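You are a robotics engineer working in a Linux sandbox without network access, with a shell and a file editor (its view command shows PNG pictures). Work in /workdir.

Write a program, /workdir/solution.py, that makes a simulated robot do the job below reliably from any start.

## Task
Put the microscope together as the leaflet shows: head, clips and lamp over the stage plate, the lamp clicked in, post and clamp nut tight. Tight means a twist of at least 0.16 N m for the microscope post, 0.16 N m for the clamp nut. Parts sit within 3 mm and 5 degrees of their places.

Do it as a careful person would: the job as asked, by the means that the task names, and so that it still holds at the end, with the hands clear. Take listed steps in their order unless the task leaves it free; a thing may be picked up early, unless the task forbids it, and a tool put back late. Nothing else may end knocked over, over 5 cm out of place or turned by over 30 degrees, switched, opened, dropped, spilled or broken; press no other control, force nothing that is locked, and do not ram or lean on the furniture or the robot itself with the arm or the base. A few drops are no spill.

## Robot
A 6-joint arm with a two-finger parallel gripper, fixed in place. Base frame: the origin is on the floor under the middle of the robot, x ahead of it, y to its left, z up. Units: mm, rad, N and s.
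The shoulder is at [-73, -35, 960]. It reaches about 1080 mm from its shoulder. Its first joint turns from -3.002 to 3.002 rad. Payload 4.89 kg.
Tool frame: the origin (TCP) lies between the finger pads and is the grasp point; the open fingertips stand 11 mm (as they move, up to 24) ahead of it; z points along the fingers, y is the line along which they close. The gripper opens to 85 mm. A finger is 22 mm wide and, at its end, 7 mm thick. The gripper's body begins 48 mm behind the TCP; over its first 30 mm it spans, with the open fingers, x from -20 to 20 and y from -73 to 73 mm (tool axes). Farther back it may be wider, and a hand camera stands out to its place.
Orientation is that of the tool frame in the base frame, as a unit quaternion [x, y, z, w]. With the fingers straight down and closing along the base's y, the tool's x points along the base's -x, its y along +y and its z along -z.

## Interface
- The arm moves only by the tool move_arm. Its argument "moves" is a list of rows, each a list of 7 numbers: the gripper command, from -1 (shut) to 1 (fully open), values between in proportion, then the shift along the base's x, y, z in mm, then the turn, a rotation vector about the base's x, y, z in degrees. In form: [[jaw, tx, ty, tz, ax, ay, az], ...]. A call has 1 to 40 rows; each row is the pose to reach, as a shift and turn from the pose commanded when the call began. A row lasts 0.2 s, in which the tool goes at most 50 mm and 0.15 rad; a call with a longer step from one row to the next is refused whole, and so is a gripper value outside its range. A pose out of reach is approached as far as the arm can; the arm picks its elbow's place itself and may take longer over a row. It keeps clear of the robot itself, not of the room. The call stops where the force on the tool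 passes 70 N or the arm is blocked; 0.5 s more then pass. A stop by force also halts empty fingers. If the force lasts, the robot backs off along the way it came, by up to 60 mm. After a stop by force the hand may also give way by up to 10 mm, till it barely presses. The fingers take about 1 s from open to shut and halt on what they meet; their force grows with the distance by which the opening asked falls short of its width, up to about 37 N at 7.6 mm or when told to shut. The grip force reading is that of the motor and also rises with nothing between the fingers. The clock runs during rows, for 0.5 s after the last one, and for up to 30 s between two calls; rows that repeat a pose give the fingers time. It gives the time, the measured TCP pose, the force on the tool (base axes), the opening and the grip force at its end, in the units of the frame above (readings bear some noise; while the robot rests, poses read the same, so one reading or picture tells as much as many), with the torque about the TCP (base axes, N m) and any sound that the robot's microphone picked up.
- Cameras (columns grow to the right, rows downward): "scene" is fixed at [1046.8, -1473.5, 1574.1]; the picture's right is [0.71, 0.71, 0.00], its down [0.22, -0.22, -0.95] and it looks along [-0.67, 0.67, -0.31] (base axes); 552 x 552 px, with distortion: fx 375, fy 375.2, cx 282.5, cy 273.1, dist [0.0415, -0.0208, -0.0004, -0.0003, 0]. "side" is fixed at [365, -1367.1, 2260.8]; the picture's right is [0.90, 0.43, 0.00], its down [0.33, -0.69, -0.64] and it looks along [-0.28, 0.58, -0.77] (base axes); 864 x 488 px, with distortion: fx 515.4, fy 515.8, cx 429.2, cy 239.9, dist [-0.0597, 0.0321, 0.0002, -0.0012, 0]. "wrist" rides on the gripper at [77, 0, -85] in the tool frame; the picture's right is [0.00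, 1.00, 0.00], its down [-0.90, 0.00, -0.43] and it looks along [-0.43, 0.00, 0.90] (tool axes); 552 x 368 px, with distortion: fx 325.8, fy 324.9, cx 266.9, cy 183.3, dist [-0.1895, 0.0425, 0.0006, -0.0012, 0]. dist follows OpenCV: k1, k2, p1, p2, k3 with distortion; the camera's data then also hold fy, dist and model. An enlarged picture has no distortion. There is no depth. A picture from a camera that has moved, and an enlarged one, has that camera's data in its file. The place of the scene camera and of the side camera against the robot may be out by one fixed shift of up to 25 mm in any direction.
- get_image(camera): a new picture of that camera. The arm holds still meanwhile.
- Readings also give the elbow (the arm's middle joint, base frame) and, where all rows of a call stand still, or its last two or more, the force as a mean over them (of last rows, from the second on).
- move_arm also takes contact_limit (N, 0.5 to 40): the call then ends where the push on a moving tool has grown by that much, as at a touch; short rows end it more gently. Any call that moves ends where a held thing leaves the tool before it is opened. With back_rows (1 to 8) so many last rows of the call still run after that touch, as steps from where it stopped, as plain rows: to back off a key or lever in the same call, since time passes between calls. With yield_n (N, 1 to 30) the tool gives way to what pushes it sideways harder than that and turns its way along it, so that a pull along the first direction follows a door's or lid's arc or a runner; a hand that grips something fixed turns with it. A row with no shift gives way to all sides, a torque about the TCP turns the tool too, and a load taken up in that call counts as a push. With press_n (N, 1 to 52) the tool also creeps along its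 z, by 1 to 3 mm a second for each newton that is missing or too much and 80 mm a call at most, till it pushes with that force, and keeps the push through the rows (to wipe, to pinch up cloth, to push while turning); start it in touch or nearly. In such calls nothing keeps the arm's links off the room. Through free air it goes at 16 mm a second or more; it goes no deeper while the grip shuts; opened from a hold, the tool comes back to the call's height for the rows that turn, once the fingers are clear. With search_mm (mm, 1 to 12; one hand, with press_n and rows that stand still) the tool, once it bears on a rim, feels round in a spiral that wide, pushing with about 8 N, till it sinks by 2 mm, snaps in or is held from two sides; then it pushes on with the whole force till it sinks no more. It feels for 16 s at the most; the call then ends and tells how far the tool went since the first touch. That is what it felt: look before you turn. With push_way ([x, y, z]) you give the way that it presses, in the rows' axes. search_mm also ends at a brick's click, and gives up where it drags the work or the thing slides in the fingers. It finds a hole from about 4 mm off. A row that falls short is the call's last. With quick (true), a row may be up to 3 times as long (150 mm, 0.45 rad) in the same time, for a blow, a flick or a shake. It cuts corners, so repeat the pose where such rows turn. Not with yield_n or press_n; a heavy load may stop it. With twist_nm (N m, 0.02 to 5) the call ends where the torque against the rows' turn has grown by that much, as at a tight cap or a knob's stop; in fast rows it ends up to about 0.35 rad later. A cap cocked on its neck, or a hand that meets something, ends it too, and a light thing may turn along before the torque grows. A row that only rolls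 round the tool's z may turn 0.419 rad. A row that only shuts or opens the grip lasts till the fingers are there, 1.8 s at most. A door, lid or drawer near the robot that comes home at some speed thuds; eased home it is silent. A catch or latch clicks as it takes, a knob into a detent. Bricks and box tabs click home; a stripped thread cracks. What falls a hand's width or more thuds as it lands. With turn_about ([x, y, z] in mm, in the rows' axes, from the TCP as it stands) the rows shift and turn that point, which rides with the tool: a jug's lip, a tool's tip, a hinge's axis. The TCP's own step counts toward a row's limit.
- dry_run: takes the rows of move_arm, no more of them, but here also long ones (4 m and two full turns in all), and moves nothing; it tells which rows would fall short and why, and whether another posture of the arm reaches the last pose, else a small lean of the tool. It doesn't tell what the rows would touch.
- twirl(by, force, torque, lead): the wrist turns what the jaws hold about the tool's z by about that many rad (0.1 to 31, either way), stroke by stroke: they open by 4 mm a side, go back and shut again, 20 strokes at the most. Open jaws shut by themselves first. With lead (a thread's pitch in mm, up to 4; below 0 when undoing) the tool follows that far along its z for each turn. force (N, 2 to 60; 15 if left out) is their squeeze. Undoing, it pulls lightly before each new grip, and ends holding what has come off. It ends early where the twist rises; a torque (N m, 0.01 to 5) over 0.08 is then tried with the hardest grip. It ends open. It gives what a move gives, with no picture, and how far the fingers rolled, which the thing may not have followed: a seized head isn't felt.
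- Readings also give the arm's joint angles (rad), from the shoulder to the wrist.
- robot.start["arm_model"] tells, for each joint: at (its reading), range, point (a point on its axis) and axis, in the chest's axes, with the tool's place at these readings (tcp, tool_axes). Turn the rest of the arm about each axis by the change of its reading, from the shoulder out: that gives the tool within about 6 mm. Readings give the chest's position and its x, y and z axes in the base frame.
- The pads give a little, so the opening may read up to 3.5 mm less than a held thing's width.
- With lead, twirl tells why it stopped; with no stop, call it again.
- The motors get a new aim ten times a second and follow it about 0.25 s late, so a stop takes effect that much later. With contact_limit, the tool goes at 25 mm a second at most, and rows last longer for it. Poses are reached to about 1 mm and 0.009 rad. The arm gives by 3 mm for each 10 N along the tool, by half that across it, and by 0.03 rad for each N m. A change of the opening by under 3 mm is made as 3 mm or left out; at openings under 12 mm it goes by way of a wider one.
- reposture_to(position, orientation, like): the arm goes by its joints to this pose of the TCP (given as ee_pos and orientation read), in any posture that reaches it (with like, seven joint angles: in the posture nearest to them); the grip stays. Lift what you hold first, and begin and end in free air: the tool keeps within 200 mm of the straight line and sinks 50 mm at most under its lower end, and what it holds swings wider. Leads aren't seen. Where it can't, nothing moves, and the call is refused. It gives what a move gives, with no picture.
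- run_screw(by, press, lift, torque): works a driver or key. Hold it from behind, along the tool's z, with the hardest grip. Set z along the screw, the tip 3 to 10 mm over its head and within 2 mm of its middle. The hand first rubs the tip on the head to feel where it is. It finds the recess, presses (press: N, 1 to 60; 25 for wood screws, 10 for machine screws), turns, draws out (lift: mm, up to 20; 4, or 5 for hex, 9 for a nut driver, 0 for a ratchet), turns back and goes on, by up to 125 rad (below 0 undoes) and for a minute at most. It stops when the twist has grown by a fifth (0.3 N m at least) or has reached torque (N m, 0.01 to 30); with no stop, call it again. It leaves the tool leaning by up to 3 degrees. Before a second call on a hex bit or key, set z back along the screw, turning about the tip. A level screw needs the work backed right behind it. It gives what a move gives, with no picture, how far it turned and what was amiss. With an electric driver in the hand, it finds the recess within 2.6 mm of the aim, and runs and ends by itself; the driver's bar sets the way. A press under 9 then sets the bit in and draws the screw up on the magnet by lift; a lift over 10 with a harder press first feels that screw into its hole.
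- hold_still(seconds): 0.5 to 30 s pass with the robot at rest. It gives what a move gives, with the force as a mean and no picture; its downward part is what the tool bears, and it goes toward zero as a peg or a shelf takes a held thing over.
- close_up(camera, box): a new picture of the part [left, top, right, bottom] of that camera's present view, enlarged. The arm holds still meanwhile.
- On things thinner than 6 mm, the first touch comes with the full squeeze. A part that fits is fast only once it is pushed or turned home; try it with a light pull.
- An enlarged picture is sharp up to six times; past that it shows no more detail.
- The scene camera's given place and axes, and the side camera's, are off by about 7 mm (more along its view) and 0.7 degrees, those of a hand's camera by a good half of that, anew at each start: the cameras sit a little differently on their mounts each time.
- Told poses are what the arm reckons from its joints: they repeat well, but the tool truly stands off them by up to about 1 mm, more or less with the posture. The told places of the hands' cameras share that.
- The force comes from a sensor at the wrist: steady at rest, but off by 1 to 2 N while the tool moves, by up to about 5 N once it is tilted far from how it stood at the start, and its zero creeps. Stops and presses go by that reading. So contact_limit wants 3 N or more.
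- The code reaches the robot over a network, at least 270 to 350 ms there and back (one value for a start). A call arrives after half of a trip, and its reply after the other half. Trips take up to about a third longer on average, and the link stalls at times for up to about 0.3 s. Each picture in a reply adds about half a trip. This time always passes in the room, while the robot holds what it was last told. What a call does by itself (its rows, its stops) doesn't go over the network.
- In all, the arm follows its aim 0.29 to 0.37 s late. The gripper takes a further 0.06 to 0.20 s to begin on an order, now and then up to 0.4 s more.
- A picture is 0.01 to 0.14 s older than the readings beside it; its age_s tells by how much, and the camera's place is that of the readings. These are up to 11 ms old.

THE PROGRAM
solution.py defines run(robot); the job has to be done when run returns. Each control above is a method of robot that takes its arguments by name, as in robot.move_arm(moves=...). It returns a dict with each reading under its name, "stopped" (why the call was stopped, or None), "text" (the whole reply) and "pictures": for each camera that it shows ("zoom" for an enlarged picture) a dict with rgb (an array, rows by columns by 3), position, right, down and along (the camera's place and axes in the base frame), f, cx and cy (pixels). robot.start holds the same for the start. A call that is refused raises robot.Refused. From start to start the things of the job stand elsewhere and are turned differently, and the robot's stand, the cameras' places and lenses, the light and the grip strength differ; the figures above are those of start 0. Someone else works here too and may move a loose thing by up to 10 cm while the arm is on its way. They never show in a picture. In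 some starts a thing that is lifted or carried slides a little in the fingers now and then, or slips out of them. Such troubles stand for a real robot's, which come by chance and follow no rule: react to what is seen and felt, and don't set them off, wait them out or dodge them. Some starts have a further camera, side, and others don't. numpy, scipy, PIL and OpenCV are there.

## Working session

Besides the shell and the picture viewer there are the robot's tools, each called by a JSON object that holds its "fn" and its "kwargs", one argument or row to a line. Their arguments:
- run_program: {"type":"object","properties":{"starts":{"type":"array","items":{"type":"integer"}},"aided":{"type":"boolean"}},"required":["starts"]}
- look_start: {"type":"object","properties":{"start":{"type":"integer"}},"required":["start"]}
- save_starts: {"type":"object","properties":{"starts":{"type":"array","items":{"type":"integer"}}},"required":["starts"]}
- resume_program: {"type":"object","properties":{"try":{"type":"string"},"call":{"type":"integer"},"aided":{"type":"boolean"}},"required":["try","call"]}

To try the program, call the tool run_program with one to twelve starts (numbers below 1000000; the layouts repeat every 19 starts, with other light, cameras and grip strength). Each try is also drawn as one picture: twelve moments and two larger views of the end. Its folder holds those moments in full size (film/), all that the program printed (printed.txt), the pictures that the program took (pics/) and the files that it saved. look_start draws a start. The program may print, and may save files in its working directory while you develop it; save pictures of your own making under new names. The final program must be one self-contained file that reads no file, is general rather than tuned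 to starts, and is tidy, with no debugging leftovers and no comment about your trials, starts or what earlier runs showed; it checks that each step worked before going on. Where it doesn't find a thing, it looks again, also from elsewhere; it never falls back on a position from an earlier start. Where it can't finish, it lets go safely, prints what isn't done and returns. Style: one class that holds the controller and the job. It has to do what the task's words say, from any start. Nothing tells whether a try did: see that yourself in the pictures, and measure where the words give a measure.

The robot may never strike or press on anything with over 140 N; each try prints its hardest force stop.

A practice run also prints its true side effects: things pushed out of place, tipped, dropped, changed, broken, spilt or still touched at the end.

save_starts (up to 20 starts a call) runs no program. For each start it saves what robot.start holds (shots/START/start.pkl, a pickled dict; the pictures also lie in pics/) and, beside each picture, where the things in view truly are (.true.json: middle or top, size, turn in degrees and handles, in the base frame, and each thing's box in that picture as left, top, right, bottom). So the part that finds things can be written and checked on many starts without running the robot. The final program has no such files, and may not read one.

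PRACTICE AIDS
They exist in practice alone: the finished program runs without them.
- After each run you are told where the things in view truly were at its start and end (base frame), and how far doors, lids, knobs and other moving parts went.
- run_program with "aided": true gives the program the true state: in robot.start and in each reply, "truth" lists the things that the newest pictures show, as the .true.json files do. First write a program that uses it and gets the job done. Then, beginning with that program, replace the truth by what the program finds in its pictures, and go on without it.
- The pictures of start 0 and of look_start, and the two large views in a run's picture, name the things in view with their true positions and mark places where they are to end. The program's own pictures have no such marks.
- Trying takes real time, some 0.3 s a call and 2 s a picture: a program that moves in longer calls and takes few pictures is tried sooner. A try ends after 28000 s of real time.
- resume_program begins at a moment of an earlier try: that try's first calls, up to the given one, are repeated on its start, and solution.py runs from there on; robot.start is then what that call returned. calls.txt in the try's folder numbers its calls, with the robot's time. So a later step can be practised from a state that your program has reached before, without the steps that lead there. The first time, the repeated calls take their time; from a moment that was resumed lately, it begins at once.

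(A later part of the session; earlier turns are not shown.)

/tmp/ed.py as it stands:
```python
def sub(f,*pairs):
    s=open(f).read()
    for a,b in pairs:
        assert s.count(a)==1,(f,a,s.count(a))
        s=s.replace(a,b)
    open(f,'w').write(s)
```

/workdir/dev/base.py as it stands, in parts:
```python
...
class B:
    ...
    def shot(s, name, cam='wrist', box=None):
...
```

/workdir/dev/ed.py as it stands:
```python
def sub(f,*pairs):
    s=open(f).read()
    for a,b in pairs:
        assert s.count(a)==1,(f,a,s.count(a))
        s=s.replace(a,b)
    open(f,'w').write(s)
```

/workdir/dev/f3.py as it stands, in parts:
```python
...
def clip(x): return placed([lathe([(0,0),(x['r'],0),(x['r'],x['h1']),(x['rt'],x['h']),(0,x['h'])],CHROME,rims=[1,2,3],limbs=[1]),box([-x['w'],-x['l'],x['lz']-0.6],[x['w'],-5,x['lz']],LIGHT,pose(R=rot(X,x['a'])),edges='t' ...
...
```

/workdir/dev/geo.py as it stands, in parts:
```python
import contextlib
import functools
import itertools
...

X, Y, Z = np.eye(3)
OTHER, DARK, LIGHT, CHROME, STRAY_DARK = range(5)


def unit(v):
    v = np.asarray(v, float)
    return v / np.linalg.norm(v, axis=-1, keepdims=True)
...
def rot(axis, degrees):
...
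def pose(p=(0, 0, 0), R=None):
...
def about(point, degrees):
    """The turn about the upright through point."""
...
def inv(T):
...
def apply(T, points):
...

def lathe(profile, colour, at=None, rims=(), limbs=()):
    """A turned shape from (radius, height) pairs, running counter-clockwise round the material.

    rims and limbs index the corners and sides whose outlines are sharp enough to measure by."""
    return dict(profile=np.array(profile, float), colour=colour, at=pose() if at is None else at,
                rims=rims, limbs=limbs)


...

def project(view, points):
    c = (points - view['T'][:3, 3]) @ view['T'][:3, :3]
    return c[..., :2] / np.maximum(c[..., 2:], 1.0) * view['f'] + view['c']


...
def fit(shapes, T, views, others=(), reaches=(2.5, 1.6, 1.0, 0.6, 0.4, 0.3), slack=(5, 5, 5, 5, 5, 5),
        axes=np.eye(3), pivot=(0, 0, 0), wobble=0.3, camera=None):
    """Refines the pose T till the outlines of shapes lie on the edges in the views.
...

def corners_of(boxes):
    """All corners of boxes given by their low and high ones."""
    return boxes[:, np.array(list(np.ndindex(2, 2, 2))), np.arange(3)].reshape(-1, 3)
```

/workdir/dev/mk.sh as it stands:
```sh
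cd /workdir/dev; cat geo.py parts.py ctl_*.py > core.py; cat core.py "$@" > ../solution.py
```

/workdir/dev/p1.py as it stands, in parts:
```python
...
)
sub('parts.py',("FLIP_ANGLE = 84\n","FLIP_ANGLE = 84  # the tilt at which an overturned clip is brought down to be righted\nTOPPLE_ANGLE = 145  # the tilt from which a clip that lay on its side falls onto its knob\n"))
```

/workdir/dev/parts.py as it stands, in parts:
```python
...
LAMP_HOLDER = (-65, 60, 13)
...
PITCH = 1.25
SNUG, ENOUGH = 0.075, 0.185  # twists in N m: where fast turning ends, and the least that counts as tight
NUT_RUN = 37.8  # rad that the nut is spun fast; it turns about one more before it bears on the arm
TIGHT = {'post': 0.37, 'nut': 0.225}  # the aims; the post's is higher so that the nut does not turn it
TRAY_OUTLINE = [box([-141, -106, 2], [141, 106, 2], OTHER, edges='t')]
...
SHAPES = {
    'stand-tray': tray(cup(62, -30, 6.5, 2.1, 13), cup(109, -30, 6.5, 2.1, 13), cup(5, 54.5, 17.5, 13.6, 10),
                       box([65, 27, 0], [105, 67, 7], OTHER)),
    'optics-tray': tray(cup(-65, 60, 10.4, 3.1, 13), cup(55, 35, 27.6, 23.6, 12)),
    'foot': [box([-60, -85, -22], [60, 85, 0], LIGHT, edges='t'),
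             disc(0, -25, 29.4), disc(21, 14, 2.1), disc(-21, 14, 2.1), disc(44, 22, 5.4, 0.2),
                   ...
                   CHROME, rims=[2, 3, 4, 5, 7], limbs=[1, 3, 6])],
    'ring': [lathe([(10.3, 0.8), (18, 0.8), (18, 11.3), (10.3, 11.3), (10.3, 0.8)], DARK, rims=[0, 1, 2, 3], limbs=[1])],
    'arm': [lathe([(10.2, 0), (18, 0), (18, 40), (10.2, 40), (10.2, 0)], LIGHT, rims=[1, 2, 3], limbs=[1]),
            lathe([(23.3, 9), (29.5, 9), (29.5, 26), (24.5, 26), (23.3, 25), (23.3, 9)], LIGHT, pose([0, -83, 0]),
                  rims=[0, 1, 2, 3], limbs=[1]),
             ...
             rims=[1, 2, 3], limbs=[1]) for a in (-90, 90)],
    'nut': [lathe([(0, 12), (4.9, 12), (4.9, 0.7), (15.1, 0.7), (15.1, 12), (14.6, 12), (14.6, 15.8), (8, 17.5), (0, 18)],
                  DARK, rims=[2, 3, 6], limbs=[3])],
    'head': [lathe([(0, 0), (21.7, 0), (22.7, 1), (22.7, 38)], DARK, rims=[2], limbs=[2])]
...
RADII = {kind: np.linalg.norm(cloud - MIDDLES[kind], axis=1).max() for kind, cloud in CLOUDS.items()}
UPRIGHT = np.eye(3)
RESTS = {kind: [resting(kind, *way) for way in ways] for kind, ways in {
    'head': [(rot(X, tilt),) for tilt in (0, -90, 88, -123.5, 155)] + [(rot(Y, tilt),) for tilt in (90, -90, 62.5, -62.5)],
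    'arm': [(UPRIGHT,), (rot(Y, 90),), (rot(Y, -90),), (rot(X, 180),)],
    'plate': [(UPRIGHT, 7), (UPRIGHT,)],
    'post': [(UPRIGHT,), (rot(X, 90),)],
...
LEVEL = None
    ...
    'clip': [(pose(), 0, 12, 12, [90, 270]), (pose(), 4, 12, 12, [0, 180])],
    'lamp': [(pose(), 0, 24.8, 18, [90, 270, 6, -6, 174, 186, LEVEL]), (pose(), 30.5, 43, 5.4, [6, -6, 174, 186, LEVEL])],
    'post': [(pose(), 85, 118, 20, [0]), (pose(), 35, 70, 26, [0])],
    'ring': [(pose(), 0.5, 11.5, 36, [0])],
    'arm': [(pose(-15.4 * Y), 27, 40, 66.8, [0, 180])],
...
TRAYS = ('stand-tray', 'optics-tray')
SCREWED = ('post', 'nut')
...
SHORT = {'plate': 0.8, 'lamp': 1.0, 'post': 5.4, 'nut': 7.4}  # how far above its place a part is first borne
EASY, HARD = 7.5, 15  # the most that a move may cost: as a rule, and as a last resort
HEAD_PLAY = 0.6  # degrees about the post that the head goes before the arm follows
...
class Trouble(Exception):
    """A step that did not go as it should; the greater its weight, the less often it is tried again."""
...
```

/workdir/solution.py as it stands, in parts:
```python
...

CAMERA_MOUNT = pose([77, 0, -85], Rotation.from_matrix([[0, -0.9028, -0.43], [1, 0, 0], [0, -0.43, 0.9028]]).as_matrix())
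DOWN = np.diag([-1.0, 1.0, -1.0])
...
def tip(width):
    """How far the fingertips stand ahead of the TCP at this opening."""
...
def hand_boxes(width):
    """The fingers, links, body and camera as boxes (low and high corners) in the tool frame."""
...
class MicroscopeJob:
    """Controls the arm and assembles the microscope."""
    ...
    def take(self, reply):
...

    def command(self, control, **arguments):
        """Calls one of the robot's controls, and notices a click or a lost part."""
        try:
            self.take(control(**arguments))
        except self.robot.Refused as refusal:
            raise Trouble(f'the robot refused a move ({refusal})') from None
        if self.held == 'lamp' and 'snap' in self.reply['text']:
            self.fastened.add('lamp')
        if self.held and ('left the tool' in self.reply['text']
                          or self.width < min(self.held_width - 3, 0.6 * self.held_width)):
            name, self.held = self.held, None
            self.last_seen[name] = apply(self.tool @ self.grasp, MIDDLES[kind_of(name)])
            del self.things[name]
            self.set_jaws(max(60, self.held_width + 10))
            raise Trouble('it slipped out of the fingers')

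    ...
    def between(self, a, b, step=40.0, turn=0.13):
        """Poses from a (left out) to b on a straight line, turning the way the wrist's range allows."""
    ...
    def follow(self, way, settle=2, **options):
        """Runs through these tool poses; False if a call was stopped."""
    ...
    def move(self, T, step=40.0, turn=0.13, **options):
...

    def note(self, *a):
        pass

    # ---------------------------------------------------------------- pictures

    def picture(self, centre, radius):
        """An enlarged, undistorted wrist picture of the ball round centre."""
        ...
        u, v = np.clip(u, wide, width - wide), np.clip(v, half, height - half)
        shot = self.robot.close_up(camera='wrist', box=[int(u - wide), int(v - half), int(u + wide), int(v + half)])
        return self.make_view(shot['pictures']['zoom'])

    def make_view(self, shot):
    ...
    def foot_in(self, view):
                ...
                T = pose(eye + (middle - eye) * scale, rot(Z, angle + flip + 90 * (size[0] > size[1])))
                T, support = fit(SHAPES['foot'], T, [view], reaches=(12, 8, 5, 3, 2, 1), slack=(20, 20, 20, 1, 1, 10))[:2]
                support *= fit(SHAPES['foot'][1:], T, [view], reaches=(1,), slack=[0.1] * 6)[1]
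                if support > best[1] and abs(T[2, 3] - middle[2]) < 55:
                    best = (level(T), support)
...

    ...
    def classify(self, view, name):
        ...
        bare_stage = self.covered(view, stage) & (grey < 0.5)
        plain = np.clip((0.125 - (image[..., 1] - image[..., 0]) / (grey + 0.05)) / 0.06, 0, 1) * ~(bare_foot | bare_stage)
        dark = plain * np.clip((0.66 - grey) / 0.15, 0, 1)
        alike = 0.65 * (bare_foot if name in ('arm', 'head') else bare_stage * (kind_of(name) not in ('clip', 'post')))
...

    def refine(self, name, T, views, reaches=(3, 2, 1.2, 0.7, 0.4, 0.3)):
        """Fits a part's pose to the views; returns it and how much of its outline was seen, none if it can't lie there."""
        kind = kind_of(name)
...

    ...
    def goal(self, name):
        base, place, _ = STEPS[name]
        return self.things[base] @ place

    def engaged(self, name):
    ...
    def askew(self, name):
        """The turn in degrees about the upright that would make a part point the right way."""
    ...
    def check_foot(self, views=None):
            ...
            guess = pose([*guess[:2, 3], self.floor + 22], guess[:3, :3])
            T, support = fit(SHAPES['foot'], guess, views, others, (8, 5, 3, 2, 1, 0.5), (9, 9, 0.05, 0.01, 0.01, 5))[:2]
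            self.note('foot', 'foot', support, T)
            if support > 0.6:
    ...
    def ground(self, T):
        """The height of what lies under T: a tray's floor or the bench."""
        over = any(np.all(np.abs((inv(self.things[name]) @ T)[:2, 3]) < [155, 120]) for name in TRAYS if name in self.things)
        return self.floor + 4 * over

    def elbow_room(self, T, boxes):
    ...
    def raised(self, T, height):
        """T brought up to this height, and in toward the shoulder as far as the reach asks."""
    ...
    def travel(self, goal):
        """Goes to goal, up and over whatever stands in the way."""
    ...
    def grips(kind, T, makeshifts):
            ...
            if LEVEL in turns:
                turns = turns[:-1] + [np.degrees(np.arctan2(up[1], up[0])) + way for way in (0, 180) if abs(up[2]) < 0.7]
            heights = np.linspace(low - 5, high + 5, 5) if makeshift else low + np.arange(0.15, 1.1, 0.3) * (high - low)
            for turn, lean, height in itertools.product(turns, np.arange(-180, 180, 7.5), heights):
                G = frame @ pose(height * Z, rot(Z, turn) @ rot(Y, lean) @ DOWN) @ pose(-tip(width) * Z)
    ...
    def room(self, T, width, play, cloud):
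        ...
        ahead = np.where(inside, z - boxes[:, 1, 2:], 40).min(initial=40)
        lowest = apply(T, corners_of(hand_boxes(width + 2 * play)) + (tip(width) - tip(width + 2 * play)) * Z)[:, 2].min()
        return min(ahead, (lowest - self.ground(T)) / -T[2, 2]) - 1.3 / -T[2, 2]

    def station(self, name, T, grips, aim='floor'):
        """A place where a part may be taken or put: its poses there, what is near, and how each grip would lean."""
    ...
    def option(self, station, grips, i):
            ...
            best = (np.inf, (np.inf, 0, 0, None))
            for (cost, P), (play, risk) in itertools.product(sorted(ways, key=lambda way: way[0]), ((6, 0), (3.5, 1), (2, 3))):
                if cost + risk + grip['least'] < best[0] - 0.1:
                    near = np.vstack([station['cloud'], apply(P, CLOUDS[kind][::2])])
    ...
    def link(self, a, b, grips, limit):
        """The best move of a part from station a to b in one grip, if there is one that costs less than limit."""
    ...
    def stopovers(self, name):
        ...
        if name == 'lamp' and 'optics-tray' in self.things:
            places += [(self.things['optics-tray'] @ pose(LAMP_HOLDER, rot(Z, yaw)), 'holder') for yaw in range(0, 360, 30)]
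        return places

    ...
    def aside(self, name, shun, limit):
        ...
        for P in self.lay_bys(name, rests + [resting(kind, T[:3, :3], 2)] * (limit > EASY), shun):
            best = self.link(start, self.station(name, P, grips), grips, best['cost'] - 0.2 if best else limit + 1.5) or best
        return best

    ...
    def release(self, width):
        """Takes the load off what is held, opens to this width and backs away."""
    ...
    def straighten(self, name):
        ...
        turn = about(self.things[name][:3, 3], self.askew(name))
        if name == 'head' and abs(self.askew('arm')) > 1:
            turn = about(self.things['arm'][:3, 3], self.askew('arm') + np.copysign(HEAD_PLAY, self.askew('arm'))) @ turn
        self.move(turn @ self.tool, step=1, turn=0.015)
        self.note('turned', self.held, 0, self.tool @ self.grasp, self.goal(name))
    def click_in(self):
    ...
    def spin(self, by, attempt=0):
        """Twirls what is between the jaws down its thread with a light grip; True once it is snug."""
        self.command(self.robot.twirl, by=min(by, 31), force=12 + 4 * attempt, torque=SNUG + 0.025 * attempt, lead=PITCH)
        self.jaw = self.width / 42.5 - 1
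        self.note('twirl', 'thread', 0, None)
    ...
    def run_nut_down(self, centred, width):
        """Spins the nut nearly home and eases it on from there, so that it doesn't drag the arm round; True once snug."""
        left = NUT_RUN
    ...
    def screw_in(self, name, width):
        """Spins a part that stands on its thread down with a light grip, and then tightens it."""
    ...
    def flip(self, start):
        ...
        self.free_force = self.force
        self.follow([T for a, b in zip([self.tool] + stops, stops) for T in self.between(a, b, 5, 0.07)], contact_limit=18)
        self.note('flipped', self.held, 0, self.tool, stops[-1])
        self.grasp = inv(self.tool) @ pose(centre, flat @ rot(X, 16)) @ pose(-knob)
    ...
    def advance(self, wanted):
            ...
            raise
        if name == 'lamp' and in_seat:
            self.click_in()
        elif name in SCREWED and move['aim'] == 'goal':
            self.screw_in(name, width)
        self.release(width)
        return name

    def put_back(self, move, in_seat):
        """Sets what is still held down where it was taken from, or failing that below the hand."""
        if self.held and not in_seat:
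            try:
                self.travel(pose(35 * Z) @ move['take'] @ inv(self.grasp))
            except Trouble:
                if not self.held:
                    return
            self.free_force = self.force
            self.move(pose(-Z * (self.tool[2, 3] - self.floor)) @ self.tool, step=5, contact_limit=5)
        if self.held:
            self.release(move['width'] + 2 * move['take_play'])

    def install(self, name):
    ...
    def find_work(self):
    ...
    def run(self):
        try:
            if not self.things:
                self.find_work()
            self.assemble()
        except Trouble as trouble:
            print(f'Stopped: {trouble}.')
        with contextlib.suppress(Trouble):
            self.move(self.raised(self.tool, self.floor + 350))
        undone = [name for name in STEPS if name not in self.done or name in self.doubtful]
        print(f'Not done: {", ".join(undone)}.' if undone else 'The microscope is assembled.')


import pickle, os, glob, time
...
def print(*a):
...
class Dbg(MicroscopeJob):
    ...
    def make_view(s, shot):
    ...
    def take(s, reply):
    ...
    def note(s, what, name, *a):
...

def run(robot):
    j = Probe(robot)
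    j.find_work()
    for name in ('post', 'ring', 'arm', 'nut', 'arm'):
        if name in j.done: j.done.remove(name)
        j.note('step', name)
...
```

```bash
cd /workdir/runs; for d in 048*; do echo "## $d"; sed -n '/^== .* nut/,$p' $d/log.txt | grep "TRUTH\|^   \|twist\|eased" | cut -c1-170; done
```

```text
## 048_start200
   [158] w=44.5 F=[-0.1 -0.3  0.4] fingers rolled: 18.326 | strokes: 7
TRUTH twirl thread arm=-44 foot=-45 nut=-22 post=-60 [0.03, -0.01, 0.0]
   [160] w=44.5 F=[0.2 0.5 0.5] fingers rolled: 15.708 | strokes: 6
TRUTH twirl thread arm=-44 foot=-45 nut=159 post=-60 [-0.09, 0.04, -0.01]
   [162] w=44.5 F=[0.5 0.8 1. ] fingers rolled: 3.77 | strokes: 3
TRUTH twirl thread arm=-44 foot=-45 nut=-57 post=-60 [-0.13, 0.06, 0.0]
   [167] w=29.2 F=[-0.2  1.2  1.1] stopped in row 7: the torque grew by the amount asked; the commanded pose is now the measured one
[168] twirl eased True
TRUTH twirl eased arm=-46 foot=-45 nut=-162 post=-60 [-0.02, 0.1, 0.0]
[172] twist None 0.13
[173] twist None 0.15000000000000002
[174] twist None 0.17
[175] twist None 0.2
[176] twist None 0.22
[177] twist None 0.24000000000000002
TRUTH tightened 0.24 arm=-49 foot=-45 nut=-178 post=-63
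TRUTH done nut arm=-49 foot=-45 nut=-178 post=-63
TRUTH turned arm arm=-45 foot=-45 nut=-174 post=-60 [-0.11, 0.07, -0.22]
TRUTH done arm arm=-45 foot=-45 nut=-174 post=-60
## 048_start205
   [176] w=44.5 F=[ 0.5 -0.3  0.2] fingers rolled: 18.326 | strokes: 7
TRUTH twirl thread arm=-43 foot=-44 nut=-17 post=-65 [0.02, 0.08, 0.0]
   [178] w=44.5 F=[0.1 0.2 0.2] fingers rolled: 15.708 | strokes: 6
TRUTH twirl thread arm=-43 foot=-44 nut=164 post=-65 [-0.05, 0.02, 0.0]
   [180] w=44.5 F=[ 0.3  0.2 -0.5] fingers rolled: 3.77 | strokes: 3
TRUTH twirl thread arm=-43 foot=-44 nut=-52 post=-65 [-0.04, 0.06, -0.01]
[186] twirl eased False
TRUTH twirl eased arm=-44 foot=-44 nut=-173 post=-65 [0.04, 0.04, -0.02]
   [188] w=44.5 F=[-0.8  0.  -0.6] fingers rolled: 2.234 | strokes: 3 | stopped: the twist at the wrist rose to the torque asked for
TRUTH twirl thread arm=-49 foot=-44 nut=47 post=-70 [-0.01, -0.09, -0.01]
[192] twist None 0.16
[193] twist None 0.18000000000000002
[194] twist None 0.23
TRUTH tightened 0.23 arm=-49 foot=-44 nut=39 post=-70
TRUTH done nut arm=-49 foot=-44 nut=39 post=-70
TRUTH turned arm arm=-45 foot=-44 nut=43 post=-65 [-0.04, 0.12, -0.3]
TRUTH done arm arm=-44 foot=-44 nut=43 post=-65
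## 048_start206
   [139] w=44.0 F=[ 1.2 -0.3 -1. ] fingers rolled: 18.326 | strokes: 7
TRUTH twirl thread arm=-90 foot=-90 nut=-57 post=-103 [0.04, 0.17, 0.02]
   [141] w=44.0 F=[ 0.5 -0.7  0.2] fingers rolled: 15.708 | strokes: 6
TRUTH twirl thread arm=-90 foot=-90 nut=125 post=-103 [0.12, 0.06, 0.02]
   [143] w=44.0 F=[ 1.2 -0.1 -0.4] fingers rolled: 3.77 | strokes: 3
TRUTH twirl thread arm=-90 foot=-90 nut=-91 post=-103 [0.02, 0.18, 0.01]
   [148] w=29.2 F=[-0.2 -0.3  0.7] stopped in row 8: the torque grew by the amount asked; the commanded pose is now the measured one
[149] twirl eased True
TRUTH twirl eased arm=-92 foot=-90 nut=162 post=-103 [0.13, 0.04, 0.0]
[153] twist None 0.1
[154] twist None 0.11
[155] twist None 0.16999999999999998
[156] twist None 0.16999999999999998
[157] twist None 0.22999999999999998
TRUTH tightened 0.23 arm=-92 foot=-90 nut=149 post=-103
TRUTH done nut arm=-92 foot=-90 nut=149 post=-103
TRUTH turned arm arm=-90 foot=-90 nut=151 post=-101 [0.07, 0.16, -0.28]
TRUTH done arm arm=-90 foot=-90 nut=151 post=-101
## 048_start209
   [156] w=44.5 F=[ 0.1 -0.7  0.1] fingers rolled: 18.326 | strokes: 7
TRUTH twirl thread arm=-46 foot=-45 nut=-17 post=-69 [0.13, 0.03, -0.01]
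   [158] w=44.5 F=[-0.2 -1.2  0.4] fingers rolled: 15.708 | strokes: 6
TRUTH twirl thread arm=-46 foot=-45 nut=164 post=-69 [0.19, -0.03, -0.01]
   [160] w=44.5 F=[ 0.2 -0.6  0.4] fingers rolled: 3.77 | strokes: 3
TRUTH twirl thread arm=-46 foot=-45 nut=-52 post=-69 [0.1, 0.02, 0.0]
   [165] w=29.1 F=[ 0.2 -1.5  0.2] stopped in row 7: the torque grew by the amount asked; the commanded pose is now the measured one
[166] twirl eased True
TRUTH twirl eased arm=-48 foot=-45 nut=-156 post=-69 [0.12, 0.0, -0.02]
[170] twist None 0.13
[171] twist None 0.15
[172] twist None 0.19999999999999998
[173] twist None 0.18
[174] twist None 0.25
TRUTH tightened 0.25 arm=-48 foot=-45 nut=-169 post=-69
TRUTH done nut arm=-48 foot=-45 nut=-169 post=-69
TRUTH turned arm arm=-46 foot=-45 nut=-167 post=-67 [0.19, -0.02, -0.34]
TRUTH done arm arm=-45 foot=-45 nut=-167 post=-67
```

```bash
cd /workdir/dev; cat > /tmp/e.py <<'EOF'
from ed import sub
sub('parts.py',
 ("NUT_RUN = 37.8  # rad that the nut is spun fast; it turns about one more before it bears on the arm\n",
  "NUT_RUN = 38.3  # rad that the nut is spun fast, which leaves it a little short of the arm\n"
  "ARM_DRAG = 2.0  # degrees that the nut takes the loose arm along before it clamps it\n"))
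sub('ctl_3.py', ("""        return self.things[base] @ place
""", """        allowance = ARM_DRAG * (name == 'arm' and 'nut' not in self.fastened)
        return self.things[base] @ place @ pose(R=rot(Z, allowance))
"""))
EOF
python3 - <<'EOF'
import sys; sys.path.insert(0,'/workdir/dev')
exec(open('/tmp/e.py').read())
EOF
cat > final.py <<'EOF'
"""Builds the tidy program from the dev sources."""
import re, glob
src = ''.join(open(f).read() for f in ['geo.py', 'parts.py'] + sorted(glob.glob('ctl_*.py')))
src = src.replace("""    def note(self, *a):
        pass

""", "")
src = re.sub(r'(?m)^ *self\.note\(.*\n', '', src)
a = """            if not self.things:
                self.find_work()
"""
assert a in src
src = src.replace(a, "            self.find_work()\n")
src += "\n\ndef run(robot):\n    MicroscopeJob(robot).run()\n"
assert 'note' not in src
compile(src, 'solution.py', 'exec')
open('../solution.py', 'w').write(src)
print(len(src.split('\n')), 'lines; longest', max(map(len, src.split('\n'))))
EOF
python3 final.py; python3 -m pyflakes ../solution.py 2>&1 | head; awk 'length > 120 {print FILENAME": "FNR": "length}' geo.py parts.py ctl_*.py; python3 - <<'EOF'
import ast,re,collections
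src=open('/workdir/solution.py').read()
t=ast.parse(src)
names=[n.name for n in ast.walk(t) if isinstance(n,(ast.FunctionDef,ast.ClassDef))]+[x.id for n in t.body if isinstance(n,ast.Assign) for tg in n.targets for x in ast.walk(tg) if isinstance(x,ast.Name)]
names+=list(set(re.findall(r'self\.(\w+)',src)))
print('unused:',[n for n in set(names) if len(re.findall(r'\b'+n+r'\b',src))<2])
for f in ast.walk(t):
    if isinstance(f,ast.FunctionDef):
        st={x.id for x in ast.walk(f) if isinstance(x,ast.Name) and isinstance(x.ctx,ast.Store)}|{a.arg for a in f.args.args}
        ld={x.id for x in ast.walk(f) if isinstance(x,ast.Name) and isinstance(x.ctx,ast.Load)}
        u=st-ld-{'_','self'}
        if u: print(f.name,u)
EOF
```

```text
1650 lines; longest 127
python3.13: No module named pyflakes
parts.py: 73: 121
parts.py: 80: 122
parts.py: 96: 123
parts.py: 115: 122
ctl_1.py: 3: 121
ctl_2.py: 24: 122
ctl_3.py: 30: 123
ctl_3.py: 42: 123
ctl_3.py: 242: 121
ctl_4.py: 9: 125
ctl_4.py: 118: 121
ctl_4.py: 143: 122
ctl_4.py: 186: 127
ctl_4.py: 245: 124
ctl_4.py: 279: 125
ctl_5.py: 115: 121
ctl_5.py: 140: 121
ctl_5.py: 146: 122
ctl_5.py: 195: 123
unused: []
```

```bash
cd /workdir/dev; cat > /tmp/e.py <<'EOF'
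from ed import sub
sub('geo.py', ("import contextlib\n", '''"""Assembles a microscope from its parts with a six-joint arm and the camera on its wrist.

Each part is modelled by a few turned shapes and boxes, found by colour, and measured by fitting its outline to
pictures. Grips and regrips are planned round the measured parts; each step is checked by sight and by feel.
"""
import contextlib
'''),
 ("X, Y, Z = np.eye(3)\nOTHER, DARK, LIGHT, CHROME, STRAY_DARK = range(5)\n",
  "X, Y, Z = np.eye(3)\nOTHER, DARK, LIGHT, CHROME, STRAY_DARK = range(5)  # the colours of shapes, and the classes of pixels\n\n\n# -------------------------------------------------------------------- poses\n"),
 ("def lathe(profile", "# -------------------------------------------------------------------- shapes\n\n\ndef lathe(profile"),
 ("def project(view, points):\n", "# -------------------------------------------------------------------- measuring in pictures\n\n\ndef project(view, points):\n"),
 ("def corners_of(boxes):", "# -------------------------------------------------------------------- the kit\n\n\ndef corners_of(boxes):"))
sub('parts.py',
 ("""    'ring': [lathe([(10.3, 0.8), (18, 0.8), (18, 11.3), (10.3, 11.3), (10.3, 0.8)], DARK, rims=[0, 1, 2, 3], limbs=[1])],
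""", """    'ring': [lathe([(10.3, 0.8), (18, 0.8), (18, 11.3), (10.3, 11.3), (10.3, 0.8)], DARK,
                   rims=[0, 1, 2, 3], limbs=[1])],
"""),
 ("""(14.6, 15.8), (8, 17.5), (0, 18)],
                  DARK, rims=[2, 3, 6], limbs=[3])],""", """(14.6, 15.8), (8, 17.5),
                   (0, 18)], DARK, rims=[2, 3, 6], limbs=[3])],"""),
 ("""    'head': [(rot(X, tilt),) for tilt in (0, -90, 88, -123.5, 155)] + [(rot(Y, tilt),) for tilt in (90, -90, 62.5, -62.5)],
""", """    'head': [(rot(X, tilt),) for tilt in (0, -90, 88, -123.5, 155)]
    + [(rot(Y, tilt),) for tilt in (90, -90, 62.5, -62.5)],
"""),
 ("""    'lamp': [(pose(), 0, 24.8, 18, [90, 270, 6, -6, 174, 186, LEVEL]), (pose(), 30.5, 43, 5.4, [6, -6, 174, 186, LEVEL])],
""", """    'lamp': [(pose(), 0, 24.8, 18, [90, 270, 6, -6, 174, 186, LEVEL]),
             (pose(), 30.5, 43, 5.4, [6, -6, 174, 186, LEVEL])],
"""),
 ("UPRIGHT = np.eye(3)\nRESTS", "UPRIGHT = np.eye(3)\n# The ways in which a part lies at rest: how it is turned and, in a holder, how high it stands.\nRESTS"))
sub('ctl_1.py',
 ("CAMERA_MOUNT = pose([77, 0, -85], Rotation.from_matrix([[0, -0.9028, -0.43], [1, 0, 0], [0, -0.43, 0.9028]]).as_matrix())",
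  "# -------------------------------------------------------------------- the robot\n\nCAMERA_MOUNT = pose([77, 0, -85],\n                    Rotation.from_matrix([[0, -0.9028, -0.43], [1, 0, 0], [0, -0.43, 0.9028]]).as_matrix())"),
 ("""    def command(self, control, **arguments):
        \"\"\"Calls one of the robot's controls, and notices a click or a lost part.\"\"\"
        try:
            self.take(control(**arguments))
        except self.robot.Refused as refusal:
            raise Trouble(f'the robot refused a move ({refusal})') from None
""", """    def call(self, control, **arguments):
        try:
            return control(**arguments)
        except self.robot.Refused as refusal:
            raise Trouble(f'the robot refused a call ({refusal})') from None

    def command(self, control, **arguments):
        \"\"\"Calls a control that moves the arm, and notices a click or a lost part.\"\"\"
        self.take(self.call(control, **arguments))
"""),
 ("""        shot = self.robot.close_up(camera='wrist', box=[int(u - wide), int(v - half), int(u + wide), int(v + half)])
        return self.make_view(shot['pictures']['zoom'])
""", """        window = [int(u - wide), int(v - half), int(u + wide), int(v + half)]
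        return self.make_view(self.call(self.robot.close_up, camera='wrist', box=window)['pictures']['zoom'])
"""))
sub('ctl_2.py',
 ("""                T, support = fit(SHAPES['foot'], T, [view], reaches=(12, 8, 5, 3, 2, 1), slack=(20, 20, 20, 1, 1, 10))[:2]
""", """                T, support = fit(SHAPES['foot'], T, [view], reaches=(12, 8, 5, 3, 2, 1),
                                 slack=(20, 20, 20, 1, 1, 10))[:2]
"""))
sub('ctl_3.py',
 ("""        plain = np.clip((0.125 - (image[..., 1] - image[..., 0]) / (grey + 0.05)) / 0.06, 0, 1) * ~(bare_foot | bare_stage)
""", """        tint = (image[..., 1] - image[..., 0]) / (grey + 0.05)
        plain = np.clip((0.125 - tint) / 0.06, 0, 1) * ~(bare_foot | bare_stage)
"""),
 ("Fits a part's pose to the views; returns it and how much of its outline was seen, none if it can't lie there.",
  "Fits a part's pose to the views; returns it and the share of its outline seen (0 if it can't lie there)."),
 ("""            T, support = fit(SHAPES['foot'], guess, views, others, (8, 5, 3, 2, 1, 0.5), (9, 9, 0.05, 0.01, 0.01, 5))[:2]
""", """            T, support = fit(SHAPES['foot'], guess, views, others, reaches=(8, 5, 3, 2, 1, 0.5),
                             slack=(9, 9, 0.05, 0.01, 0.01, 5))[:2]
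"""))
sub('ctl_4.py',
 ("""        over = any(np.all(np.abs((inv(self.things[name]) @ T)[:2, 3]) < [155, 120]) for name in TRAYS if name in self.things)
        return self.floor + 4 * over
""", """        trays = [self.things[name] for name in TRAYS if name in self.things]
        return self.floor + 4 * any(np.all(np.abs((inv(P) @ T)[:2, 3]) < [155, 120]) for P in trays)
"""),
 ("""            heights = np.linspace(low - 5, high + 5, 5) if makeshift else low + np.arange(0.15, 1.1, 0.3) * (high - low)
""" if False else """                turns = turns[:-1] + [np.degrees(np.arctan2(up[1], up[0])) + way for way in (0, 180) if abs(up[2]) < 0.7]
""", """                level_turn = np.degrees(np.arctan2(up[1], up[0]))
                turns = turns[:-1] + [level_turn, level_turn + 180] * bool(abs(up[2]) < 0.7)
"""),
 ("""        lowest = apply(T, corners_of(hand_boxes(width + 2 * play)) + (tip(width) - tip(width + 2 * play)) * Z)[:, 2].min()
        return min(ahead, (lowest - self.ground(T)) / -T[2, 2]) - 1.3 / -T[2, 2]
""", """        opened = apply(T, corners_of(hand_boxes(width + 2 * play)) + (tip(width) - tip(width + 2 * play)) * Z)
        return min(ahead, (opened[:, 2].min() - self.ground(T)) / -T[2, 2]) - 1.3 / -T[2, 2]
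"""),
 ("""            for (cost, P), (play, risk) in itertools.product(sorted(ways, key=lambda way: way[0]), ((6, 0), (3.5, 1), (2, 3))):
""", """            for (cost, P), (play, risk) in itertools.product(sorted(ways, key=lambda way: way[0]), PLAYS):
"""),
 ("""            places += [(self.things['optics-tray'] @ pose(LAMP_HOLDER, rot(Z, yaw)), 'holder') for yaw in range(0, 360, 30)]
""", """            holder = self.things['optics-tray'] @ pose(LAMP_HOLDER)
            places += [(holder @ pose(R=rot(Z, yaw)), 'holder') for yaw in range(0, 360, 30)]
"""),
 ("""            best = self.link(start, self.station(name, P, grips), grips, best['cost'] - 0.2 if best else limit + 1.5) or best
""", """            bound = best['cost'] - 0.2 if best else limit + 1.5
            best = self.link(start, self.station(name, P, grips), grips, bound) or best
"""))
sub('parts.py', ("EASY, HARD =", "PLAYS = ((6, 0), (3.5, 1), (2, 3))  # the gap between each open finger and the part, and what it costs\nEASY, HARD ="))
sub('ctl_5.py',
 ("""        if name == 'head' and abs(self.askew('arm')) > 1:
            turn = about(self.things['arm'][:3, 3], self.askew('arm') + np.copysign(HEAD_PLAY, self.askew('arm'))) @ turn
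""", """        if name == 'head' and abs(error := self.askew('arm')) > 1:
            turn = about(self.things['arm'][:3, 3], error + np.copysign(HEAD_PLAY, error)) @ turn
"""),
 ("""        self.command(self.robot.twirl, by=min(by, 31), force=12 + 4 * attempt, torque=SNUG + 0.025 * attempt, lead=PITCH)
""", """        squeeze, twist = 12 + 4 * attempt, SNUG + 0.025 * attempt
        self.command(self.robot.twirl, by=min(by, 31), force=squeeze, torque=twist, lead=PITCH)
"""),
 ("Spins the nut nearly home and eases it on from there, so that it doesn't drag the arm round; True once snug.",
  "Spins the nut nearly home and eases it on, so that it doesn't jerk the arm round; True once it is snug."),
 ("""        self.follow([T for a, b in zip([self.tool] + stops, stops) for T in self.between(a, b, 5, 0.07)], contact_limit=18)
""", """        way = [T for a, b in zip([self.tool] + stops, stops) for T in self.between(a, b, 5, 0.07)]
        self.follow(way, contact_limit=18)
"""),
 ("""        if name == 'lamp' and in_seat:
            self.click_in()
        elif name in SCREWED and move['aim'] == 'goal':
            self.screw_in(name, width)
        self.release(width)
        return name
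""", """        try:
            if name == 'lamp' and in_seat:
                self.click_in()
            elif name in SCREWED and move['aim'] == 'goal':
                self.screw_in(name, width)
        finally:
            self.release(width)
        return name

    def set_down(self):
        \"\"\"Lowers what is held till something bears it.\"\"\"
        self.free_force = self.force
        self.move(pose(-Z * (self.tool[2, 3] - self.floor)) @ self.tool, step=5, contact_limit=5)
"""),
 ("""            try:
                self.travel(pose(35 * Z) @ move['take'] @ inv(self.grasp))
            except Trouble:
                if not self.held:
                    return
            self.free_force = self.force
            self.move(pose(-Z * (self.tool[2, 3] - self.floor)) @ self.tool, step=5, contact_limit=5)
        if self.held:
""", """            with contextlib.suppress(Trouble):
                self.travel(pose(35 * Z) @ move['take'] @ inv(self.grasp))
            if self.held:
                self.set_down()
        if self.held:
"""),
 ("""        with contextlib.suppress(Trouble):
            self.move(self.raised(self.tool, self.floor + 350))
""", """        with contextlib.suppress(Trouble):
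            if self.held:
                self.set_down()
                self.release(self.width + 12)
            self.move(self.raised(self.tool, self.floor + 350))
"""))
EOF
python3 - <<'EOF'
import sys; sys.path.insert(0,'/workdir/dev')
exec(open('/tmp/e.py').read())
EOF
python3 final.py; awk 'length > 120 {print FILENAME": "FNR": "$0}' ../solution.py; cd /workdir && python3 -c "import solution"; sed -n 1,25p solution.py; grep -n -B3 -A3 "^# ------" solution.py | sed -n 8,60p | cut -c1-100
```

```text
1693 lines; longest 120
"""Assembles a microscope from its parts with a six-joint arm and the camera on its wrist.

Each part is modelled by a few turned shapes and boxes, found by colour, and measured by fitting its outline to
pictures. Grips and regrips are planned round the measured parts; each step is checked by sight and by feel.
"""
import contextlib
import functools
import itertools

import cv2
import numpy as np
from scipy import ndimage
from scipy.spatial import KDTree
from scipy.spatial.transform import Rotation

X, Y, Z = np.eye(3)
OTHER, DARK, LIGHT, CHROME, STRAY_DARK = range(5)  # the colours of shapes, and the classes of pixels


# -------------------------------------------------------------------- poses


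def unit(v):
    v = np.asarray(v, float)
    return v / np.linalg.norm(v, axis=-1, keepdims=True)
--
78-    return np.asarray(points, float) @ T[:3, :3].T + T[:3, 3]
79-
80-
81:# -------------------------------------------------------------------- shapes
82-
83-
84-def lathe(profile, colour, at=None, rims=(), limbs=()):
--
188-    return np.vstack(points), np.vstack(tangents)
189-
190-
191:# -------------------------------------------------------------------- measuring in pictures
192-
193-
194-def project(view, points):
--
326-    return found
327-
328-
329:# -------------------------------------------------------------------- the kit
330-
331-
332-def corners_of(boxes):
--
543-        self.weight = weight
544-
545-
546:# -------------------------------------------------------------------- the robot
547-
548-CAMERA_MOUNT = pose([77, 0, -85],
549-                    Rotation.from_matrix([[0, -0.9028, -0.43], [1, 0, 0], [0, -0.43, 0.9028]]).a
```

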